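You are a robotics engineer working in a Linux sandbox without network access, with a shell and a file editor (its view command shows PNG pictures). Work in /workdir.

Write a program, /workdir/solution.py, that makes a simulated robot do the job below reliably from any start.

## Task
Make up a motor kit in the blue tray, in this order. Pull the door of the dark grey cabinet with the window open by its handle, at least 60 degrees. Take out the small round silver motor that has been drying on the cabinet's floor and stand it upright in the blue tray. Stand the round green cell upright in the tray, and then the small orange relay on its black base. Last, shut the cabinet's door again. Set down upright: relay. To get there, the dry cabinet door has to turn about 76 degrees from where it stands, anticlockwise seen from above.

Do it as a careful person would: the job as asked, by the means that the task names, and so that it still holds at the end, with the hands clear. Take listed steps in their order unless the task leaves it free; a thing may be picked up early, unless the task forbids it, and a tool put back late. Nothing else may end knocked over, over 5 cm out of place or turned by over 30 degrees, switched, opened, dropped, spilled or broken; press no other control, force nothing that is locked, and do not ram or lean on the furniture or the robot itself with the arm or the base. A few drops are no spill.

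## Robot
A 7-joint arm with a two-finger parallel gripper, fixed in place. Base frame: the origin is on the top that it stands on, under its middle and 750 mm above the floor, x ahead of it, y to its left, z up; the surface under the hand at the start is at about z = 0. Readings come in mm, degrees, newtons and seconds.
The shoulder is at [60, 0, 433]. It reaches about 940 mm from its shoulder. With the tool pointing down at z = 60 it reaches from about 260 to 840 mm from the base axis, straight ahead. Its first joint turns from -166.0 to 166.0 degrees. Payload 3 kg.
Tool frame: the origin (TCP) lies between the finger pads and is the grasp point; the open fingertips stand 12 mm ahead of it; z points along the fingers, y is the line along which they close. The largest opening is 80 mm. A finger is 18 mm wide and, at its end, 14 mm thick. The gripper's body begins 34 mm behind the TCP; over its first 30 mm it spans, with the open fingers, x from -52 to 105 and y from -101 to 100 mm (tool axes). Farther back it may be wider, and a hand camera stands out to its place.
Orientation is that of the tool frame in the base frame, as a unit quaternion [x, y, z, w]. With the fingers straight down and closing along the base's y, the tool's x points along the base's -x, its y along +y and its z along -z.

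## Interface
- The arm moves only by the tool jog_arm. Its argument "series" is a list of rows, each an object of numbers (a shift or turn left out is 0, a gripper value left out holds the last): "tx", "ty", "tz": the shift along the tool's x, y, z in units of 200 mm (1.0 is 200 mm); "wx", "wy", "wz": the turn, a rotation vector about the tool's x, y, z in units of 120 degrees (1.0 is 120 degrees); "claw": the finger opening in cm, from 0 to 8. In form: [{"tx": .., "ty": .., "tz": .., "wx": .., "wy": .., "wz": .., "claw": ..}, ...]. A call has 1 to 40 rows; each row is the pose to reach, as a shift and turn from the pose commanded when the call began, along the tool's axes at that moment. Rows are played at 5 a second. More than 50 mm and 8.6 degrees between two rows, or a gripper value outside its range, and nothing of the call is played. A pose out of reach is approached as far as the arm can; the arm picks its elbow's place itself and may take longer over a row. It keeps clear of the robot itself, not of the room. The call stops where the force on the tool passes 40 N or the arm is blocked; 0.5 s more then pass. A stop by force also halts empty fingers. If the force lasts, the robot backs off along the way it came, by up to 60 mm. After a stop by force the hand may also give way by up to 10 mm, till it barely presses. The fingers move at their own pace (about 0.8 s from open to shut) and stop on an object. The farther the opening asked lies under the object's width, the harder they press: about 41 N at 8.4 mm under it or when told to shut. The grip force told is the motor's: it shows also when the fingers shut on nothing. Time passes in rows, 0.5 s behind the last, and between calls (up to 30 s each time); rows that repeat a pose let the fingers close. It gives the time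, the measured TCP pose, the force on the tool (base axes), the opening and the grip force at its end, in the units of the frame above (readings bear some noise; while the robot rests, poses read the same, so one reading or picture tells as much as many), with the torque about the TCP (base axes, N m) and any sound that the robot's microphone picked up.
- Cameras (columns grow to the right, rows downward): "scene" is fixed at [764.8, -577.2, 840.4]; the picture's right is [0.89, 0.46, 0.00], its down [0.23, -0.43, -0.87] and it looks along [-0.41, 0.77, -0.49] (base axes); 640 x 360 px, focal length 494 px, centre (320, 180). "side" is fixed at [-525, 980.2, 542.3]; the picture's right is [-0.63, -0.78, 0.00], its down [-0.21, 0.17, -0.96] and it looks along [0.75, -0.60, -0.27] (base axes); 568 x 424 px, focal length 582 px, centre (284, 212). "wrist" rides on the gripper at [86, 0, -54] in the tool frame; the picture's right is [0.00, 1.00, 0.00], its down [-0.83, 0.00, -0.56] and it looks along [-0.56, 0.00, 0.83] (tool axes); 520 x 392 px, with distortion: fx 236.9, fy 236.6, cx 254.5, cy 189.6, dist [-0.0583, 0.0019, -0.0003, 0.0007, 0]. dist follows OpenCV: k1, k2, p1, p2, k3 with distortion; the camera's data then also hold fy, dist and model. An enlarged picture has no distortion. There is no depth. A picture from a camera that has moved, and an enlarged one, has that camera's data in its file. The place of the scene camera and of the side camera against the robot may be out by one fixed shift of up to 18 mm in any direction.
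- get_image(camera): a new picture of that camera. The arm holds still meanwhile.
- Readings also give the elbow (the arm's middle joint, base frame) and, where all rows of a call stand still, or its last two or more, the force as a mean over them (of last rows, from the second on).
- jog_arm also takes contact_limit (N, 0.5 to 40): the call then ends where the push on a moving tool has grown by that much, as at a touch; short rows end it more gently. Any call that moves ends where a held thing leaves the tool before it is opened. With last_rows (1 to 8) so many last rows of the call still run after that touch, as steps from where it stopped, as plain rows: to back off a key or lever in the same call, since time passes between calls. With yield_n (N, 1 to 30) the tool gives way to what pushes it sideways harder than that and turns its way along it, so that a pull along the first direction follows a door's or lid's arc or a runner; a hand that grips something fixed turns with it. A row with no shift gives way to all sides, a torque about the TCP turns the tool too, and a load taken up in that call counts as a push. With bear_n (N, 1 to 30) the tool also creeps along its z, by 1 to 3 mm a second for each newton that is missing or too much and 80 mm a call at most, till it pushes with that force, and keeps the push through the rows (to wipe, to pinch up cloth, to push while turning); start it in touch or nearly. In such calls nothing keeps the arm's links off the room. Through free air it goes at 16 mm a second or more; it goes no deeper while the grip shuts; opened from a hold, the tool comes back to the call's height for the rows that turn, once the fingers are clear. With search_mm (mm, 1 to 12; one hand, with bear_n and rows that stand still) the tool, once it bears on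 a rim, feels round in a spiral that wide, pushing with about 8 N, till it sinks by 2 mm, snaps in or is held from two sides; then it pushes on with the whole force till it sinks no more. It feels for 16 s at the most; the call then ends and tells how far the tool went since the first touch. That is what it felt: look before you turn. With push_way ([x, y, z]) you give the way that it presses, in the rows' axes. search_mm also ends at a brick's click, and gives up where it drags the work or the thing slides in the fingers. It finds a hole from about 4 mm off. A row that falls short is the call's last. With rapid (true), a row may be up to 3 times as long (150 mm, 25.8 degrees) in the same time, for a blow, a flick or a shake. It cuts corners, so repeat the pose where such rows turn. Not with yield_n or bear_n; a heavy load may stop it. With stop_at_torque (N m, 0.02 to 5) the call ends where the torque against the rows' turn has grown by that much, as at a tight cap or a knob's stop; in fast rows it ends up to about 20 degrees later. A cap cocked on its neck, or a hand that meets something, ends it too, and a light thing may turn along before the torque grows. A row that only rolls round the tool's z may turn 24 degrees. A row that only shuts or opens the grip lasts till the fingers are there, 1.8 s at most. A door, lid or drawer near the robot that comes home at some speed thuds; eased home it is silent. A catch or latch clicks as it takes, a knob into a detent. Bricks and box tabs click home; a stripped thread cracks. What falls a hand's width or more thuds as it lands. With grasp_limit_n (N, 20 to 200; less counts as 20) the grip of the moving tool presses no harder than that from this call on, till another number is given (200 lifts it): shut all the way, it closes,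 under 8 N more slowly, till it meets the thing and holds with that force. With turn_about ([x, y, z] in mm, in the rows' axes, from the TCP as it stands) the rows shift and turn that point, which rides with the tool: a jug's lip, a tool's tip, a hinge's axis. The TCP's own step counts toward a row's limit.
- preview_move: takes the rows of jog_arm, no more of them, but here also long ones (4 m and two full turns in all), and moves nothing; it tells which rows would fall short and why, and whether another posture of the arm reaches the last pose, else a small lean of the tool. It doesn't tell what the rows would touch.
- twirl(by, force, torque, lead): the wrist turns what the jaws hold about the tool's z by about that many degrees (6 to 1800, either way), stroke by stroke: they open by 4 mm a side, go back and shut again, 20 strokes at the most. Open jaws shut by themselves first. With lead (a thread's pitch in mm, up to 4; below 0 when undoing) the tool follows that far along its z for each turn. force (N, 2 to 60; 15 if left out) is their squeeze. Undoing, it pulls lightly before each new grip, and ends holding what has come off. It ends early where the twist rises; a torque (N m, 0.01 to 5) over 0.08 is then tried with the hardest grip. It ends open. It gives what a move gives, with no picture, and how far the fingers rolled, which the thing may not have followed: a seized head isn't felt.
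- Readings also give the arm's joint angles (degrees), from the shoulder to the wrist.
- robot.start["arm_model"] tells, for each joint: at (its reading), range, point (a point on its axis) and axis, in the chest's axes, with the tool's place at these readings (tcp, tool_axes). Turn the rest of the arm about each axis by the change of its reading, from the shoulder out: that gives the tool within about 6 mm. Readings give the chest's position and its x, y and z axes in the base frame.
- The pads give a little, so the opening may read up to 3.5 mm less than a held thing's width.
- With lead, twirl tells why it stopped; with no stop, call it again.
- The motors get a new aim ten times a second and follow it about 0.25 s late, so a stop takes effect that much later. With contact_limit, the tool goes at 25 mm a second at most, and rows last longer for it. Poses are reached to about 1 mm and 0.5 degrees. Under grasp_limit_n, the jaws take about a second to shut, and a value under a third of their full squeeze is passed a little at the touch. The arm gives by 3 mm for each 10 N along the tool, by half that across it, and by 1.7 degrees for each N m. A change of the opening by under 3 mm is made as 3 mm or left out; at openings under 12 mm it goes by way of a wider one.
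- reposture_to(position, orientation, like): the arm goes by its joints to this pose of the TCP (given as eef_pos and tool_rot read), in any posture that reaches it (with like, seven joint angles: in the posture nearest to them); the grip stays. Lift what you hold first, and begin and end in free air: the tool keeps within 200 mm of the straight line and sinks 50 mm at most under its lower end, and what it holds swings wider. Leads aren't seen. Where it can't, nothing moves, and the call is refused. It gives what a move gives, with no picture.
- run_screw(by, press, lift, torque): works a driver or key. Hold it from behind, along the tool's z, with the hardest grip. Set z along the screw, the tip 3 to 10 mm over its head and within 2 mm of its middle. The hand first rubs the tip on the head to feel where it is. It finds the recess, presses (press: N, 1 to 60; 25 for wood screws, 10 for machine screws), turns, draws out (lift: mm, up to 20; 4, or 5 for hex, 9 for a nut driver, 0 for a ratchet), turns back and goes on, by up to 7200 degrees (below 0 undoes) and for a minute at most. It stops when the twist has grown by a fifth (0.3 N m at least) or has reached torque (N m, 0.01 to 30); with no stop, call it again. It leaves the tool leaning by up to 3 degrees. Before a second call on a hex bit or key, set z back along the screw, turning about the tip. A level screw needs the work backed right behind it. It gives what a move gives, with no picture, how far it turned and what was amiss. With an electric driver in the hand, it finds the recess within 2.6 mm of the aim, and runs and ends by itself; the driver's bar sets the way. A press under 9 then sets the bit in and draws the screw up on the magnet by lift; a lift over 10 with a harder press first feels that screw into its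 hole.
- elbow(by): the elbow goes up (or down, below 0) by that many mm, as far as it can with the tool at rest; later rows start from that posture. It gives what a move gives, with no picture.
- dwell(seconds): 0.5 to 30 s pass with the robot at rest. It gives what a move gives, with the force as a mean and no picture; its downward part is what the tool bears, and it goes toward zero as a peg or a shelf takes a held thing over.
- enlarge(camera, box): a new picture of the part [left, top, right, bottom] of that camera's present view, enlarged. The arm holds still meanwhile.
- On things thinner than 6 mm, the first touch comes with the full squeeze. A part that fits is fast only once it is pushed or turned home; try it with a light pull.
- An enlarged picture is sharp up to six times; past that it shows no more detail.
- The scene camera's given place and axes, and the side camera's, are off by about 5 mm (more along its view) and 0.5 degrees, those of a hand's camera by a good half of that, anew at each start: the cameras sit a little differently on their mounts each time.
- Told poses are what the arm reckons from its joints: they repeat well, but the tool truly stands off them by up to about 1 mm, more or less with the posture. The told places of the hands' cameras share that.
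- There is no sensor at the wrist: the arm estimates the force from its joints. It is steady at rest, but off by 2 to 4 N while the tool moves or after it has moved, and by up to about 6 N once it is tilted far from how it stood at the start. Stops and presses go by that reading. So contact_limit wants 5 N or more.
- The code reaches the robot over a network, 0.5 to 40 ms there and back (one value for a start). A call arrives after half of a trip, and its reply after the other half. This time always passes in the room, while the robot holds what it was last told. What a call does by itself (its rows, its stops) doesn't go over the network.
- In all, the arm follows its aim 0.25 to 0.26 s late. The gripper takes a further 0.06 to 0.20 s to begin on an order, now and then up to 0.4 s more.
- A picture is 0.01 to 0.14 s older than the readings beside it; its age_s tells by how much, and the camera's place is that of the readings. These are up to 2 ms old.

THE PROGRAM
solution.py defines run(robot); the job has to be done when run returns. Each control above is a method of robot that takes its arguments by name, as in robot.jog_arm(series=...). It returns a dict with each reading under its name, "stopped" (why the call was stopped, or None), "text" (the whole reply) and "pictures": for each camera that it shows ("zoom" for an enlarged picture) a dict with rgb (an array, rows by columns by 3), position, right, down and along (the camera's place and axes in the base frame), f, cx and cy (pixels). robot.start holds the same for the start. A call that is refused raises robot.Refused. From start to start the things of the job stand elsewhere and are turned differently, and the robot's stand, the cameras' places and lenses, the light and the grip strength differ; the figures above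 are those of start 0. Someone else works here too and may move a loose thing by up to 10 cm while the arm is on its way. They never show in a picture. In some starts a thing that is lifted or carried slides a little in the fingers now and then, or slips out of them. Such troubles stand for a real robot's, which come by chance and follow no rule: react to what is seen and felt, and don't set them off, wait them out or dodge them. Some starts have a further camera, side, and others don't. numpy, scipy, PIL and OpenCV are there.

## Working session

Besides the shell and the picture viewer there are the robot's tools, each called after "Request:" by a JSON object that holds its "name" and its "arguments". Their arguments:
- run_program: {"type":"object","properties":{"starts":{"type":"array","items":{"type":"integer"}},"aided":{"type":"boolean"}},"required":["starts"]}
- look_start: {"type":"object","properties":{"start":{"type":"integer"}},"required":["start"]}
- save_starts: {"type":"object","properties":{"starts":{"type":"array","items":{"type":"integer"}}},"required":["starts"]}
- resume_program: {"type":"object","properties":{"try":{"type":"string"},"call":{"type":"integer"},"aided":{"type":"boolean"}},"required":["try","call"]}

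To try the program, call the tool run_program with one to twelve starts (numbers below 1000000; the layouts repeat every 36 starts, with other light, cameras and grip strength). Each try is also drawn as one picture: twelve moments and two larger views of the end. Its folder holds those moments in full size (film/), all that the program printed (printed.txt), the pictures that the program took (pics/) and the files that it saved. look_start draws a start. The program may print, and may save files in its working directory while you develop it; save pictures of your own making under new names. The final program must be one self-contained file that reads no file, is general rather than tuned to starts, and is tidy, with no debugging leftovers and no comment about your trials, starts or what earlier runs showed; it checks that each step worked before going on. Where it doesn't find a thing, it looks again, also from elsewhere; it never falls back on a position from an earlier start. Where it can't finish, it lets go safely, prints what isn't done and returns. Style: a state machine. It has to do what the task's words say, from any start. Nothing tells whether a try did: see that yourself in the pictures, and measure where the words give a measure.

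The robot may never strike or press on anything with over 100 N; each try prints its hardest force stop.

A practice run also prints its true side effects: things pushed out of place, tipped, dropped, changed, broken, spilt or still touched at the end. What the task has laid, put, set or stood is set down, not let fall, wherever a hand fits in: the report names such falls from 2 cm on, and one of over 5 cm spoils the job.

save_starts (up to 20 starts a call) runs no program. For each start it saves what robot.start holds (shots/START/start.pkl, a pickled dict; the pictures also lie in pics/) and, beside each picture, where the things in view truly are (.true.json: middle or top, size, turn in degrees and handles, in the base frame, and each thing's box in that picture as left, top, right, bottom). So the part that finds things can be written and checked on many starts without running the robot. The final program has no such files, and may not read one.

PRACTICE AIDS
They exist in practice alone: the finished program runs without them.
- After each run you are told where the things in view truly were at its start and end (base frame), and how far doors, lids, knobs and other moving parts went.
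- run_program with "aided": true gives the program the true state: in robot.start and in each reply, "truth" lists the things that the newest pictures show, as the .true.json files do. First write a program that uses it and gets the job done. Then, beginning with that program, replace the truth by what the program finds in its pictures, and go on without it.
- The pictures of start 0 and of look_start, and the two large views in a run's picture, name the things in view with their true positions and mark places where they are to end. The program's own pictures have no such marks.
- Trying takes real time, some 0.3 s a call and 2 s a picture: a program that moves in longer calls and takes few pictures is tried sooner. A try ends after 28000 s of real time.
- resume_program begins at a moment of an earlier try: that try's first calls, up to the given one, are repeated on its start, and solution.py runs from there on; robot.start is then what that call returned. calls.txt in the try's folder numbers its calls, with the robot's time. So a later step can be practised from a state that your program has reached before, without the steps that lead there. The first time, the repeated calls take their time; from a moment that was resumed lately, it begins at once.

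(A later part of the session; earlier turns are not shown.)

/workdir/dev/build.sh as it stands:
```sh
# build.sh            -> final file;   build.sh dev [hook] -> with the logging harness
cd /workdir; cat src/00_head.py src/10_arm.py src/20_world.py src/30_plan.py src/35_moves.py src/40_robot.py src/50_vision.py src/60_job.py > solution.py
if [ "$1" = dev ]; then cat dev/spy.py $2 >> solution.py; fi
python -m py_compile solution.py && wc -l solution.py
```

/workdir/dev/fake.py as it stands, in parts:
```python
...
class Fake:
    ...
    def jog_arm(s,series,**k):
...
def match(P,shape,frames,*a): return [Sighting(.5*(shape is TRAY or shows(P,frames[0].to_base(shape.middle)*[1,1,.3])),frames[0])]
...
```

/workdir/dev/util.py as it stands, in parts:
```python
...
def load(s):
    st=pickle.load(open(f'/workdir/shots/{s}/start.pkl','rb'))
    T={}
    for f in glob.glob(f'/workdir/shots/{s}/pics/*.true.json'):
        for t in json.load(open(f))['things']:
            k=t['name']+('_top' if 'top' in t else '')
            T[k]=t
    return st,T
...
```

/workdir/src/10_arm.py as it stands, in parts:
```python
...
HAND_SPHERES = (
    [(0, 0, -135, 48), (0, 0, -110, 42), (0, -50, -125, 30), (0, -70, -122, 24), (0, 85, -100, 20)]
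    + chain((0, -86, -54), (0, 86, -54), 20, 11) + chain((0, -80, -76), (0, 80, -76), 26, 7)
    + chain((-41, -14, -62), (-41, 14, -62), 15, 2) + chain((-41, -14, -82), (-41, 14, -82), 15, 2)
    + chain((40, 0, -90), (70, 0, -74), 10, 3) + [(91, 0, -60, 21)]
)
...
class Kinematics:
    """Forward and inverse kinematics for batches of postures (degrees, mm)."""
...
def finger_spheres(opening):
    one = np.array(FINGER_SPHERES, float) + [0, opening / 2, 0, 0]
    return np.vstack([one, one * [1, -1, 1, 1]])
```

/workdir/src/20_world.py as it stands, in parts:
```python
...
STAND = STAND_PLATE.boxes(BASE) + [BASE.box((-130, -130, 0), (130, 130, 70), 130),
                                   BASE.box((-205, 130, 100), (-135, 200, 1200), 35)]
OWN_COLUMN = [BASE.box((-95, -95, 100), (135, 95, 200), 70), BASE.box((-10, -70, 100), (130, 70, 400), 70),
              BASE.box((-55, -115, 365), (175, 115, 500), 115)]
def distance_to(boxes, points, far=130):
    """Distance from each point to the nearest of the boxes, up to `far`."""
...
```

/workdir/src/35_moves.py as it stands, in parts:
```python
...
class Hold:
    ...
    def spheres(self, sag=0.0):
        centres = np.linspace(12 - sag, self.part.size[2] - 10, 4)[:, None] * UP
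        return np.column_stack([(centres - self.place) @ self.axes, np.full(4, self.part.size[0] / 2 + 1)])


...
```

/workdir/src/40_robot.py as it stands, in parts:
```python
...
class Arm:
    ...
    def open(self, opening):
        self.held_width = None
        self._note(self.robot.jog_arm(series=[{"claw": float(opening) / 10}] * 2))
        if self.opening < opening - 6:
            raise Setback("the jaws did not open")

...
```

```bash
cd /workdir; awk '/^93 jog/{f=1} f{print; n++} n>50{exit}' runs/018_start33/log.txt | cut -c1-190; echo; awk '/^107 repo/{f=1} f{print; n++} n>34{exit}' runs/018_start17/log.txt | cut -c1-150
```

```text
93 jog_ 242.5 [172.1 103.9  25.8] [  5.  56.  24. 139. 148. -20.  53.] F [-1.1, -0.7, -0.1] w 27.0 36.0   
STATE carry relay w26 [ 0.   0.  19.5] lean 30
94 repo 244.2 [211.1 107.   31.7] [  3.  50.  26. 141. 142. -16.  32.] F [-1.4, -0.1, -2.3] w 27.0 36.1   dq 4.3
   truth open relay [210.0, 108.0, 19.0] yaw 138.0 tilt 16 [2.0, 36.0]
95 repo 245.5 [249.9 110.3  41.2] [  1.  44.  28. 145. 128. -12.  19.] F [-1.0, 0.0, -2.2] w 27.0 36.3   dq 16.9
   truth open relay [249.0, 114.0, 29.0] yaw 165.0 tilt 29 [11.0, 47.0]
96 repo 247.1 [287.3 113.2  56. ] [  3.  38.  24. 144. 139.  -7. -21.] F [-1.5, 0.7, -0.5] w 27.0 36.4   dq 2.0
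   truth open relay [286.0, 118.0, 44.0] yaw -169.0 tilt 37 [27.0, 62.0]
97 repo 248.8 [341.4 103.5  47.6] [  3.  37.  19. 142. 132.   0. -56.] F [-1.7, 0.0, -0.8] w 27.0 36.9   dq 0.5
   truth open relay [339.0, 108.0, 36.0] yaw -133.0 tilt 40 [15.0, 57.0]
98 repo 250.3 [394.4  91.   47.7] [  3.  36.  14. 140. 125.   8. -91.] F [-1.0, -1.3, -0.5] w 27.0 35.6   dq 1.0
   truth open relay [391.0, 95.0, 36.0] yaw -92.0 tilt 34 [14.0, 57.0]
99 repo 251.9 [442.6  76.   54.9] [   2.   34.   10.  138.  120.   15. -128.] F [-1.3, -0.4, -2.1] w 27.0 36.3   dq 0.8
   truth damp motor [551.0, 55.0, 28.0] yaw 108.0 tilt 0 [3.0, 52.0]
   truth cell with a tab [505.0, 87.0, 28.0] yaw -126.0 tilt 0 [3.0, 53.0]
   truth open relay [441.0, 78.0, 42.0] yaw -50.0 tilt 20 [23.0, 60.0]
   truth blue board tray [529.0, 53.0, 15.0] yaw 177.0 tilt 0 [0.0, 30.0]
100 repo 253.4 [485.8  59.2  68.6] [   3.   33.    4.  137.  114.   23. -163.] F [-0.9, -0.2, -0.8] w 27.0 35.7   dq 0.6
   truth damp motor [573.0, 52.0, 28.0] yaw 107.0 tilt 0 [3.0, 52.0]
   truth cell with a tab [527.0, 84.0, 28.0] yaw -126.0 tilt 0 [3.0, 53.0]
   truth open relay [487.0, 60.0, 55.0] yaw -14.0 tilt 1 [42.0, 68.0]
   truth blue board tray [551.0, 50.0, 15.0] yaw 176.0 tilt 0 [0.0, 30.0]
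   truth open relay [487.0, 59.0, 55.0] yaw -14.0 tilt 1 [42.0, 68.0]
101 PIC 19
102 repo 255.0 [499.8  64.2  85.4] [   3.   31.    4.  137.   95.   24. -136.] F [-2.5, -0.4, -3.0] w 27.0 36.1   dq 0.7
   truth open relay [499.0, 65.0, 72.0] yaw -19.0 tilt 9 [57.0, 87.0]
103 repo 256.4 [508.9  68.8 101.6] [   3.   29.    4.  137.   75.   25. -108.] F [-1.7, -1.2, -2.5] w 27.0 35.9   dq 0.5
   truth open relay [507.0, 70.0, 88.0] yaw -25.0 tilt 18 [71.0, 106.0]
104 repo 257.8 [515.4  72.4 117.5] [  1.  27.   5. 137.  55.  26. -80.] F [-1.1, -1.0, -2.7] w 27.0 36.5   dq 1.2
   truth open relay [512.0, 73.0, 105.0] yaw -34.0 tilt 26 [85.0, 124.0]
105 repo 259.2 [520.3  72.2 133. ] [  1.  24.   5. 137.  35.  28. -52.] F [-1.3, -0.1, -2.3] w 27.0 36.2   dq 1.1
   truth open relay [515.0, 73.0, 121.0] yaw -45.0 tilt 33 [100.0, 142.0]
106 repo 260.6 [524.6  68.1 147.8] [  2.  22.   4. 137.  16.  29. -25.] F [0.2, -0.1, -1.3] w 27.0 36.2   dq 0.6
   truth open relay [519.0, 68.0, 136.0] yaw -57.0 tilt 37 [115.0, 157.0]
107 repo 262.0 [530.4  60.3 163.1] [  2.  20.   5. 137.  -3.  30.   3.] F [-1.0, -0.6, -1.5] w 27.0 35.9   dq 0.4
   truth open relay [525.0, 59.0, 151.0] yaw -68.0 tilt 37 [132.0, 171.0]
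108 PIC 20
   find_tray 0.54 [547.4  51.9   0. ] -3.5
STATE carry relay w26 [ 0.   0.  19.5] lean 30
109 repo 264.7 [526.6  47.8 138.6] [  0.  24.   4. 135.  11.  31. -36.] F [-0.6, -0.4, -0.3] w 27.0 35.9   dq 0.4
   truth open relay [521.0, 46.0, 127.0] yaw -44.0 tilt 37 [105.0, 148.0]
110 repo 266.4 [523.2  38.8 114.3] [ -2.  28.   4. 133.  24.  33. -74.] F [-0.3, -0.1, -1.8] w 27.0 36.0   dq 1.2
   truth open relay [519.0, 37.0, 102.0] yaw -16.0 tilt 30 [81.0, 122.0]
111 repo 268.0 [521.9  31.2  91.2] [  -4.   33.    3.  131.   39.   34. -115.] F [-0.2, -1.5, -1.6] w 27.0 36.3   dq 1.0
   truth open relay [519.0, 31.0, 78.0] yaw 10.0 tilt 17 [60.0, 96.0]
112 repo 269.7 [522.8  23.2  68.8] [  -7.   37.    4.  129.   52.   35. -153.] F [-0.3, -1.3, -2.0] w 27.0 35.6   dq 2.2
   truth open relay [522.0, 24.0, 55.0] yaw 30.0 tilt 0 [42.0, 68.0]
STATE set_down relay w26 [ 0.   0.  19.5] lean 30
113 jog_ 276.1 [522.2  22.9  29.5] [  -8.   43.    6.  125.   54.   32. -156.] F [-0.4, -0.5, -0.9] w 27.0 35.7 stopped in row 29: the force on the tool changed by as much as was ask  
   truth open relay [522.0, 24.0, 16.0] yaw 30.0 tilt 0 [3.0, 29.0]
114 jog_ 277.2 [522.3  23.2  32.9] [  -8.   43.    5.  126.   54.   32. -156.] F [-0.7, -0.5, -2.3] w 27.0 35.9   

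107 repo 267.9 [ 306.1 -241.6  132.6] [-65.  17.  26. 154.  96.   6. -32.] F [-0.6, 0.3, -2.0] w 40.0 0.1   dq 3.0
108 repo 269.8 [ 324.8 -198.5   90. ] [-61.  25.  17. 151.  47.  27. -15.] F [1.4, 0.1, -1.6] w 40.0 0.0   dq 0.5
109 repo 271.7 [ 200.4 -165.3   69.9] [-52.  33.   2. 148.  -2.  50.   2.] F [0.9, -0.5, -2.1] w 40.0 0.1   dq 1.6
110 repo 272.5 [ 203.9 -172.6   64.7] [-52.  34.   2. 146.  -2.  50.   2.] F [0.6, -0.1, -1.9] w 40.0 0.0   dq 1.8
111 PIC 17
   fit_part relay 0.72 [ 168.6 -132.8    0. ] 130.5
112 jog_ 276.1 [ 167.9 -133.    19.3] [-52.  42.   1. 150.  -3.  38.   2.] F [1.2, -1.9, -1.3] w 40.0 0.1   
113 jog_ 277.2 [ 167.9 -133.    19.3] [-52.  42.   1. 150.  -3.  38.   2.] F [1.2, -1.9, -1.4] w 20.7 32.9   
   truth open relay [169.0, -133.0, 13.0] yaw 131.0 tilt 0 [0.0, 26.0]
114 jog_ 279.4 [ 178.7 -144.6   58.9] [-52.  34.   1. 152.  -2.  44.   1.] F [0.3, -0.3, -4.0] w 15.4 33.0   
   truth open relay [179.0, -145.0, 52.0] yaw 131.0 tilt 0 [39.0, 65.0]
STATE carry relay w16 [ 0.   0.  19.5] lean 50
115 jog_ 285.5 [ 232.4 -233.1   70.1] [-52.  28.  -0. 150.  -8.  32.  -2.] F [0.3, 0.5, -1.7] w 15.4 33.0   
   truth open relay [235.0, -235.0, 63.0] yaw 137.0 tilt 20 [46.0, 81.0]
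STATE set_down relay w16 [ 0.   0.  19.5] lean 50
116 jog_ 292.7 [ 232.8 -233.5   24.1] [-52.  37.  -1. 146.  -9.  27.  -1.] F [1.5, -0.7, 0.4] w 15.4 33.8 stopped in row 33: the force on the tool cha
   truth open relay [235.0, -235.0, 17.0] yaw 137.0 tilt 20 [0.0, 35.0]
117 jog_ 293.8 [ 232.4 -232.7   26.4] [-52.  37.  -1. 146.  -9.  27.  -1.] F [0.5, -1.4, -2.5] w 15.4 32.8   
   truth open relay [235.0, -234.0, 20.0] yaw 137.0 tilt 20 [2.0, 37.0]
118 jog_ 295.3 [ 232.4 -233.2   24.1] [-52.  37.  -1. 146.  -9.  27.  -1.] F [1.5, -1.7, -1.3] w 15.4 32.8 stopped in row 5: the force on the tool cha
   truth open relay [235.0, -235.0, 17.0] yaw 137.0 tilt 20 [0.0, 35.0]
119 jog_ 296.6 [ 232.4 -233.2   24. ] [-52.  37.  -1. 146.  -9.  27.  -1.] F [1.4, -1.7, -1.5] w 30.4 0.2   
   truth open relay [237.0, -236.0, 13.0] yaw 137.0 tilt 0 [0.0, 26.0]
120 jog_ 298.6 [ 247.1 -245.8   88.3] [-51.  25.  -0. 148.  -7.  37.  -2.] F [1.2, -0.8, -4.2] w 30.4 0.0   
STATE locate relay 
121 repo 300.0 [ 270.8 -244.1  188.4] [-53.   3.   4. 157.  -3.  40. -18.] F [0.4, -0.8, -2.9] w 30.4 0.1   dq 6.2
122 repo 301.4 [ 251.2 -238.9  261.5] [-66. -19.  19. 166.  -0.  42. -33.] F [1.4, -0.5, -3.6] w 30.4 0.0   dq 2.5
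123 PIC 18
   find_part relay 0.61 [ 237.4 -237.8    0. ] 136.0; 0.58 [ 237.4 -237.6    0. ] 317.5; 0.33 [ 333.7 -302.3   14.7] 344.0 LYING100
STATE pick relay 
124 jog_ 314.5 [ 251.2 -238.9  261.6] [-66. -19.  19. 166.  -0.  43. -33.] F [1.3, -0.5, -3.7] w 40.5 0.0   
125 repo 319.0 [ 318.1 -213.4  209.2] [-54.  -4.  12. 162.  32.  32. -50.] F [1.1, 0.2, 0.1] w 40.5 0.1   dq 6.3
126 repo 320.5 [ 310.8 -217.   139.4] [-31.  12.  -8. 159.  64.  21. -67.] F [2.1, 0.3, 0.5] w 40.5 0.2   dq 0.5
127 repo 322.1 [ 237.5 -238.1   89.3] [-13.  28. -21. 155.  98.  10. -86.] F [3.1, -0.3, 0.3] w 40.5 0.1   dq 1.0
128 PIC 19
```

```bash
cd /workdir; ls runs/018_start33; sed -n '90,96p' runs/018_start33/calls.txt | cut -c1-700; grep -rh -o -i ".\{60\}short.\{100\}" runs/00[1-9]*/printed.txt | sort | uniq -c | sort -rn | head -5; python - <<'E'
import re,glob,numpy as np
# jog calls that took almost no time although they were moves
for f in sorted(glob.glob('/workdir/runs/01[1-9]*/log.txt')):
    L=[l for l in open(f) if re.match(r'\d+ (jog_|repo) ',l)]
    for a,b in zip(L,L[1:]):
        ta,tb=float(a.split()[2]),float(b.split()[2])
        if 'jog_' in b and tb-ta<0.85 and 'stopped' not in b: print(f.split('/')[-2],b[:130].strip())
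E
```

```text
calls.txt
film
film.png
log.txt
pics
printed.txt
solution.py
90 237.3 s get_image
91 240.4 s jog_arm
92 241.8 s jog_arm
93 242.5 s jog_arm
94 244.2 s reposture_to
95 245.5 s reposture_to
96 247.1 s reposture_to
      1  2, 3 (row 1: joint 1, 2 at its end (1 is at the shoulder); short by 603.0 mm and 0.0 degrees; another posture of the arm reaches the last pose)', 'would fall short'
      1  2, 3 (row 1: joint 1, 2 at its end (1 is at the shoulder); short by 603.0 mm and 0.0 degrees; another posture of the arm reaches the last pose)', 'truth': [{'name':
011_start51 113 jog_ 287.2 [ 512.7 -359.2  290. ] [ -46.   20.   20.  118.  120.  -16. -112.] F [-1.4, 0.2, 0.5] w 10.0 40.0
011_start60 116 jog_ 278.6 [630.6 109.3 290.6] [-11.  22.  35. 122. 103. -18. -99.] F [5.9, 0.0, 1.1] w 10.6 36.8
016_start40 70 jog_ 222.4 [314.9  54.1 133.9] [ 20.   8. -14. 170. 123.  35.   5.] F [1.2, -0.3, -2.0] w 26.5 40.5
017_start5 112 jog_ 275.6 [624.4 109.5 270.2] [  18.   16.   -2.  124.  141.    7. -145.] F [0.8, 3.9, 1.8] w 10.0 36.7
017_start5 114 jog_ 277.4 [628.1 110.2 270.4] [  18.   17.   -3.  124.  142.    6. -145.] F [2.3, -0.4, 1.9] w 10.0 37.0
017_start5 116 jog_ 279.2 [633.5 110.8 270.3] [  18.   18.   -3.  122.  142.    6. -144.] F [6.2, 1.3, 1.6] w 10.0 37.2
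017_start5 119 jog_ 281.9 [634.  110.8 270.3] [  19.   18.   -4.  122.  144.    6. -146.] F [-5.6, 0.1, 3.4] w 10.0 37.5
018_start33 93 jog_ 242.5 [172.1 103.9  25.8] [  5.  56.  24. 139. 148. -20.  53.] F [-1.1, -0.7, -0.1] w 27.0 36.0
```

```bash
cd /workdir; cat > solution.py <<'E'
import numpy as np
from scipy.spatial.transform import Rotation
def run(robot):
    s=robot.start; R=Rotation.from_quat(s['tool_rot']).as_matrix(); print(s['eef_pos'],s['tool_rot'],s['joint angles']); print(R.round(2))
    def rows(d,n): return [dict(zip(('tx','ty','tz'),map(float,R.T@np.array(d)*k/n/200))) for k in range(1,n+1)]
    for d in ((0,0,8),(0,0,2),(8,0,0),(8,0,8),(0,8,0),(0,-8,0),(-8,0,0),-20*R[:,2],(3,0,8),(0,0,-3)):
        r=robot.preview_move(series=rows(d,4)); print(np.round(d),{k:v for k,v in r.items() if k not in ('text','truth','pictures')})
    r=robot.jog_arm(series=rows((0,0,8),2)+rows((8,-8,40),1)); print({k:v for k,v in r.items() if k not in ('truth','pictures')})
    r=robot.jog_arm(series=rows((10,0,4),2)); print({k:v for k,v in r.items() if k not in ('truth','pictures')})
E
```

```text
(no output)
```

Request:
{"name": "resume_program", "arguments": {"try": "018_start33", "call": 92, "aided": true}}

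```text
start 33: the program ran to its end; ended at 244 s after 12 calls; force stops 0; side effects: open relay is still touched; picture: runs/019_start33/film.png
truly, at the start (base frame, mm): dry cabinet door middle [721.0, -42.0, 250.0], turned to 0.0 degrees (shut 0.0, open 92.0); damp motor middle [760.0, 0.0, 125.0], turned 180.0 degrees; blue board tray top [510.0, 56.0, 3.0], turned 177.0 degrees; cell with a tab middle [496.0, -95.0, 25.0], turned -174.0 degrees; open relay middle [245.0, 93.0, 13.0], turned 107.0 degrees
truly, at the end (base frame, mm): dry cabinet door middle [544.0, -179.0, 250.0], turned to 76.3 degrees (shut 0.0, open 92.0); damp motor middle [532.0, 58.0, 28.0], turned 108.0 degrees; blue board tray top [510.0, 56.0, 3.0], turned 177.0 degrees; cell with a tab middle [486.0, 89.0, 28.0], turned -126.0 degrees; open relay middle [187.0, 95.0, 58.0], turned 114.0 degrees; lamp module middle [120.0, -150.0, 4.0], turned 180.0 degrees; beacon module middle [40.0, -150.0, 4.0], turned 180.0 degrees; power resistor middle [375.0, -160.0, 5.0], turned 176.0 degrees; blue board tray middle [510.0, 56.0, 15.0], turned 177.0 degrees; test jig clamp lid middle [250.0, -233.0, 55.0], turned to -0.0 degrees (shut 0.0, open 100.0); night light module middle [-40.0, -150.0, 4.0], turned 180.0 degrees; test jig middle [250.0, -240.0, 20.0], turned 180.0 degrees; salvage board middle [480.0, -160.0, 7.0], turned 180.0 degrees; stub cell middle [30.0, -260.0, 25.0], turned 180.0 degrees; bottle fuse middle [-30.0, -260.0, 26.0], turned 180.0 degrees
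truly, parts that move: dry cabinet door turns from 0 (shut) to 92 (open) degrees: 0 at the start, 0 to 76.3 on the way, 76.3 at the end; dry cabinet power switch turns from -7 (shut) to 7 (open) degrees: -7 at the start, -7 to -7 on the way, -7 at the end; hot air station heat knob turns from 0 (shut) to 120 (open) degrees: 0 at the start, 0 to 0 on the way, 0 at the end; test jig clamp lid turns from 0 (shut) to 100 (open) degrees: -0 at the start, -0 to -0 on the way, -0 at the end; power supply power switch turns from -7 (shut) to 7 (open) degrees: -7 at the start, -7 to -7 on the way, -7 at the end; hot air station power switch turns from -7 (shut) to 7 (open) degrees: -7 at the start, -7 to -7 on the way, -7 at the end; soldering station heat knob turns from 0 (shut) to 120 (open) degrees: 0 at the start, 0 to 0 on the way, 0 at the end; soldering station power switch turns from -7 (shut) to 7 (open) degrees: -7 at the start, -7 to -7 on the way, -7 at the end
 'every row is in reach': ''}
[8 0 8] {'stopped': None, 'every row is in reach': ''}
[0 8 0] {'stopped': None, 'every row is in reach': ''}
[ 0 -8  0] {'stopped': None, 'every row is in reach': ''}
[-8  0  0] {'stopped': None, 'would fall short': "row 2, 3, 4 (row 2: the arm would meet the robot's body; short by 4.0 mm and 0.0 degrees; no clear posture reaches the last pose from here; it does with the tool turned by [-10.0, 10.0, 5.0] degrees about the base axes)"}
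[10.  1. 17.] {'stopped': None, 'every row is in reach': ''}
[3 0 8] {'stopped': None, 'every row is in reach': ''}
[ 0  0 -3] {'stopped': None, 'every row is in reach': ''}
{'stopped': None, 'text': "time: 243.4\neef_pos: [180.4, 96.7, 66.3]\ntool_rot: [0.965, 0.037, -0.259, 0.012]\ncontact_force: [0.0, -0.2, -2.1]\nft_torque: [0.05, 0.31, -0.12]\nopening: 27.0\ngrasp_force: 35.8\njoint angles: [-1.1, 49.6, 28.5, 142.7, 149.7, -24.2, 50.6]\nelbow: [347.9, 34.0, 582.0]\njoints allow a turn about the tool's z of: [20.0, -80.0]\nchest position: [-0.1, -0.1, 432.9]\nchest axes: [[1.0, -0.0001, 0.0], [0.0001, 1.0, 0.0], [0.0, 0.0, 1.0]]", 'time': 243.4, 'eef_pos': [180.4, 96.7, 66.3], 'tool_rot': [0.965, 0.037, -0.259, 0.012], 'contact_force': [0.0, -0.2, -2.1], 'ft_torque': [0.05, 0.31, -0.12], 'opening': 27.0, 'grasp_force': 35.8, 'joint angles': [-1.1, 49.6, 28.5, 142.7, 149.7, -24.2, 50.6], 'elbow': [347.9, 34.0, 582.0], "joints allow a turn about the tool's z of": [20.0, -80.0], 'chest position': [-0.1, -0.1, 432.9], 'chest axes': [[1.0, -0.0001, 0.0], [0.0001, 1.0, 0.0], [0.0, 0.0, 1.0]]}
{'stopped': None, 'text': "time: 244.3\neef_pos: [190.4, 96.4, 70.4]\ntool_rot: [0.965, 0.038, -0.259, 0.012]\ncontact_force: [-1.3, -0.3, -2.2]\nft_torque: [0.03, 0.24, -0.03]\nopening: 27.0\ngrasp_force: 36.1\njoint angles: [-2.7, 49.4, 29.3, 141.6, 149.8, -26.1, 49.6]\nelbow: [348.2, 26.9, 583.8]\njoints allow a turn about the tool's z of: [30.0, -80.0]\nchest position: [-0.1, -0.1, 432.9]\nchest axes: [[1.0, 0.0, 0.0], [0.0, 1.0, 0.0], [0.0, 0.0, 1.0]]", 'time': 244.3, 'eef_pos': [190.4, 96.4, 70.4], 'tool_rot': [0.965, 0.038, -0.259, 0.012], 'contact_force': [-1.3, -0.3, -2.2], 'ft_torque': [0.03, 0.24, -0.03], 'opening': 27.0, 'grasp_force': 36.1, 'joint angles': [-2.7, 49.4, 29.3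, 141.6, 149.8, -26.1, 49.6], 'elbow': [348.2, 26.9, 583.8], "joints allow a turn about the tool's z of": [30.0, -80.0], 'chest position': [-0.1, -0.1, 432.9], 'chest axes': [[1.0, 0.0, 0.0], [0.0, 1.0, 0.0], [0.0, 0.0, 1.0]]}
```

```bash
cd /workdir; sh dev/build.sh; head -12 runs/019_start33/printed.txt | cut -c1-420; grep -n "def _is_free" -A9 src/30_plan.py; grep -n "def gaps" -A4 src/30_plan.py; grep -n "travel_setting\|BENCH_CLUTTER" src/*.py
```

```text
1837 solution.py
[172.0, 104.0, 25.7] [0.965, 0.037, -0.259, 0.011] [4.7, 56.1, 24.4, 138.7, 148.2, -20.2, 52.6]
[[ 0.86  0.08 -0.5 ]
 [ 0.07 -1.   -0.04]
 [-0.5   0.   -0.87]]
[0 0 8] {'stopped': None, 'every row is in reach': ''}
[0 0 2] {'stopped': None, 'every row is in reach': ''}
[8 0 0] {'stopped': None, 'every row is in reach': ''}
[8 0 8] {'stopped': None, 'every row is in reach': ''}
[0 8 0] {'stopped': None, 'every row is in reach': ''}
[ 0 -8  0] {'stopped': None, 'every row is in reach': ''}
[-8  0  0] {'stopped': None, 'would fall short': "row 2, 3, 4 (row 2: the arm would meet the robot's body; short by 4.0 mm and 0.0 degrees; no clear posture reaches the last pose from here; it does with the tool turned by [-10.0, 10.0, 5.0] degrees about the base axes)"}
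[10.  1. 17.] {'stopped': None, 'every row is in reach': ''}
237:    def _is_free(self, q, setting, ends):
238-        """Which postures keep the clearance for travel; near the way's ends their own is enough."""
239-        need = TRAVEL_GAP
240-        for end, gaps in ends:
241-            need = np.minimum(need, gaps - 2 + 0.3 * np.linalg.norm((q - end) * self.WEIGHTS, axis=1, keepdims=True))
242-        place = self.arm.forward(q)[0]
243-        inside = distance_to(setting.fences, place) > 0 if setting.fences else True
244-        return (self.gaps(q, setting) >= need).all(axis=1) & (place[:, 2] < setting.ceiling) & inside
245-
246-    def _leg_is_clear(self, a, b, setting, ends):
125:    def gaps(self, q, setting):
126-        centres, radii, place, axes = self.arm.spheres(q)
127-        return np.column_stack([self.link_gaps(centres, radii, setting), hand_gaps(place, axes, setting)])
128-
129-    def rank(self, options, settings, current, onward=False):
src/20_world.py:127:BENCH_TOP, BENCH_FLATS, BENCH_CLUTTER = ([BASE.box((-3000, -3000, -100), (3000, 3000, z))] for z in (0, 20, 50))
src/60_job.py:323:    def travel_setting(self):
src/60_job.py:324:        return Setting(self.room.boxes() + BENCH_CLUTTER, self.arm.opening, self.hold and self.hold.spheres(sag=16))
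src/60_job.py:328:        free = self.travel_setting()
src/60_job.py:344:        self.begin(self.arm.rank(*views(self.room, target, yaws, pitches, distances, self.travel_setting())))
```

```bash
cd /workdir; cp solution.py /tmp/solution_clean.py; cat > solution.py <<'E'
import numpy as np
from scipy.spatial.transform import Rotation
def run(robot):
    s=robot.start; R=Rotation.from_quat(s['tool_rot']).as_matrix()
    def rows(d,n): return [dict(zip(('tx','ty','tz'),map(float,R.T@np.array(d)*k/n/200))) for k in range(1,n+1)]
    skip=('truth','pictures','text','chest position','chest axes','ft_torque','tool_rot','joint angles','elbow','opening','grasp_force','contact_force',"joints allow a turn about the tool's z of")
    for d,n in (((0,0,5),1),((-20,0,0),5),((0,0,0),1),((10,0,0),2),((-20,0,0),1),((10,0,0),2),((0,0,30),3),((-30,0,0),15)):
        r=robot.jog_arm(series=rows(d,n)); print(d,{k:v for k,v in r.items() if k not in skip})
E
cat > dev/t_g.py <<'E'
exec(open('/workdir/dev/v.py').read())
from util import load
st,T=load(33); K=Kinematics(st); q=np.array([[4.7,56.1,24.4,138.7,148.2,-20.2,52.6]]); c,rad,p,A=K.spheres(q); print(p)
for name,S in (('hand',np.array(HAND_SPHERES,float)),('fingers',finger_spheres(27))):
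    hc=p[0]+S[:,:3]@A[0].T
    for bn,B in (('plate',STAND[:1]),('foot',STAND[1:2]),('col',OWN_COLUMN)):
        g=distance_to(B,hc)-S[:,3]; print(name,bn,g.min().round(1),S[g.argmin()],hc[g.argmin()].round())
for bn,B in (('stand',STAND),('col',OWN_COLUMN)): g=distance_to(B,c[0])-rad; print('links',bn,g[8:].round())
E
python dev/t_g.py
```

```text
[[171.7 103.8  25.8]]
hand plate 8.2 [-41. -14. -62.  15.] [166. 118. 100.]
hand foot 52.8 [-41.  14. -62.  15.] [168.  90. 100.]
hand col 37.0 [-41.  14. -62.  15.] [168.  90. 100.]
fingers plate 27.9 [  0.  -26.5 -18.   11. ] [179. 131.  41.]
fingers foot 50.1 [-3.  20.5  5.   7.5] [168.  83.  23.]
fingers col 68.1 [  0.   29.5 -30.   12. ] [189.  76.  52.]
links stand [70. 70. 72. 72. 90. 90. 90. 90. 75. 75. 80. 80. 82. 82. 82.]
links col [70. 70. 72. 72. 90. 90. 90. 90. 75. 75. 80. 80. 82. 82. 82.]
```

Request:
{"name": "resume_program", "arguments": {"try": "018_start33", "call": 92, "aided": true}}

```text
start 33: the program ran to its end; ended at 251 s after 8 calls; force stops 0; side effects: open relay is still touched; picture: runs/020_start33/film.png
truly, at the start (base frame, mm): dry cabinet door middle [721.0, -42.0, 250.0], turned to 0.0 degrees (shut 0.0, open 92.0); damp motor middle [760.0, 0.0, 125.0], turned 180.0 degrees; blue board tray top [510.0, 56.0, 3.0], turned 177.0 degrees; cell with a tab middle [496.0, -95.0, 25.0], turned -174.0 degrees; open relay middle [245.0, 93.0, 13.0], turned 107.0 degrees
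truly, at the end (base frame, mm): dry cabinet door middle [544.0, -179.0, 250.0], turned to 76.3 degrees (shut 0.0, open 92.0); damp motor middle [532.0, 58.0, 28.0], turned 108.0 degrees; blue board tray top [510.0, 56.0, 3.0], turned 177.0 degrees; cell with a tab middle [486.0, 89.0, 28.0], turned -126.0 degrees; open relay middle [153.0, 103.0, 49.0], turned 114.0 degrees; lamp module middle [120.0, -150.0, 4.0], turned 180.0 degrees; beacon module middle [40.0, -150.0, 4.0], turned 180.0 degrees; test jig clamp lid middle [250.0, -233.0, 55.0], turned to -0.0 degrees (shut 0.0, open 100.0); test jig middle [250.0, -240.0, 20.0], turned 180.0 degrees; blue board tray middle [510.0, 56.0, 15.0], turned 177.0 degrees; stub cell middle [30.0, -260.0, 25.0], turned 180.0 degrees; bottle fuse middle [-30.0, -260.0, 26.0], turned 180.0 degrees; salvage board middle [480.0, -160.0, 7.0], turned 180.0 degrees
truly, parts that move: dry cabinet door turns from 0 (shut) to 92 (open) degrees: 0 at the start, 0 to 76.3 on the way, 76.3 at the end; test jig clamp lid turns from 0 (shut) to 100 (open) degrees: -0 at the start, -0 to -0 on the way, -0 at the end
(0, 0, 5) {'stopped': None, 'time': 242.5, 'eef_pos': [171.9, 104.0, 31.1]}
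(-20, 0, 0) {'stopped': None, 'time': 243.2, 'eef_pos': [172.0, 104.0, 30.9], 'out of reach, approached as far as the arm can': "row 1 (row 1: the arm would meet the robot's body; short by 4.0 mm and 0.0 degrees)"}
(0, 0, 0) {'stopped': None, 'time': 244.0, 'eef_pos': [172.0, 103.9, 30.9], 'mean force': [-0.51, -1.17, -2.39]}
(10, 0, 0) {'stopped': None, 'time': 244.9, 'eef_pos': [181.7, 104.0, 30.8]}
(-20, 0, 0) {'stopped': None, 'time': 245.6, 'eef_pos': [172.4, 104.3, 31.6], 'out of reach, approached as far as the arm can': "row 1 (row 1: the arm would meet the robot's body; short by 10.0 mm and 0.0 degrees)"}
(10, 0, 0) {'stopped': None, 'time': 246.6, 'eef_pos': [181.8, 103.6, 31.3]}
(0, 0, 30) {'stopped': None, 'time': 247.7, 'eef_pos': [182.2, 103.9, 61.0]}
(-30, 0, 0) {'stopped': None, 'time': 251.2, 'eef_pos': [156.0, 104.2, 61.6], 'out of reach, approached as far as the arm can': "row 15 (row 15: the arm would meet the robot's body; short by 4.0 mm and 0.0 degrees)"}
```

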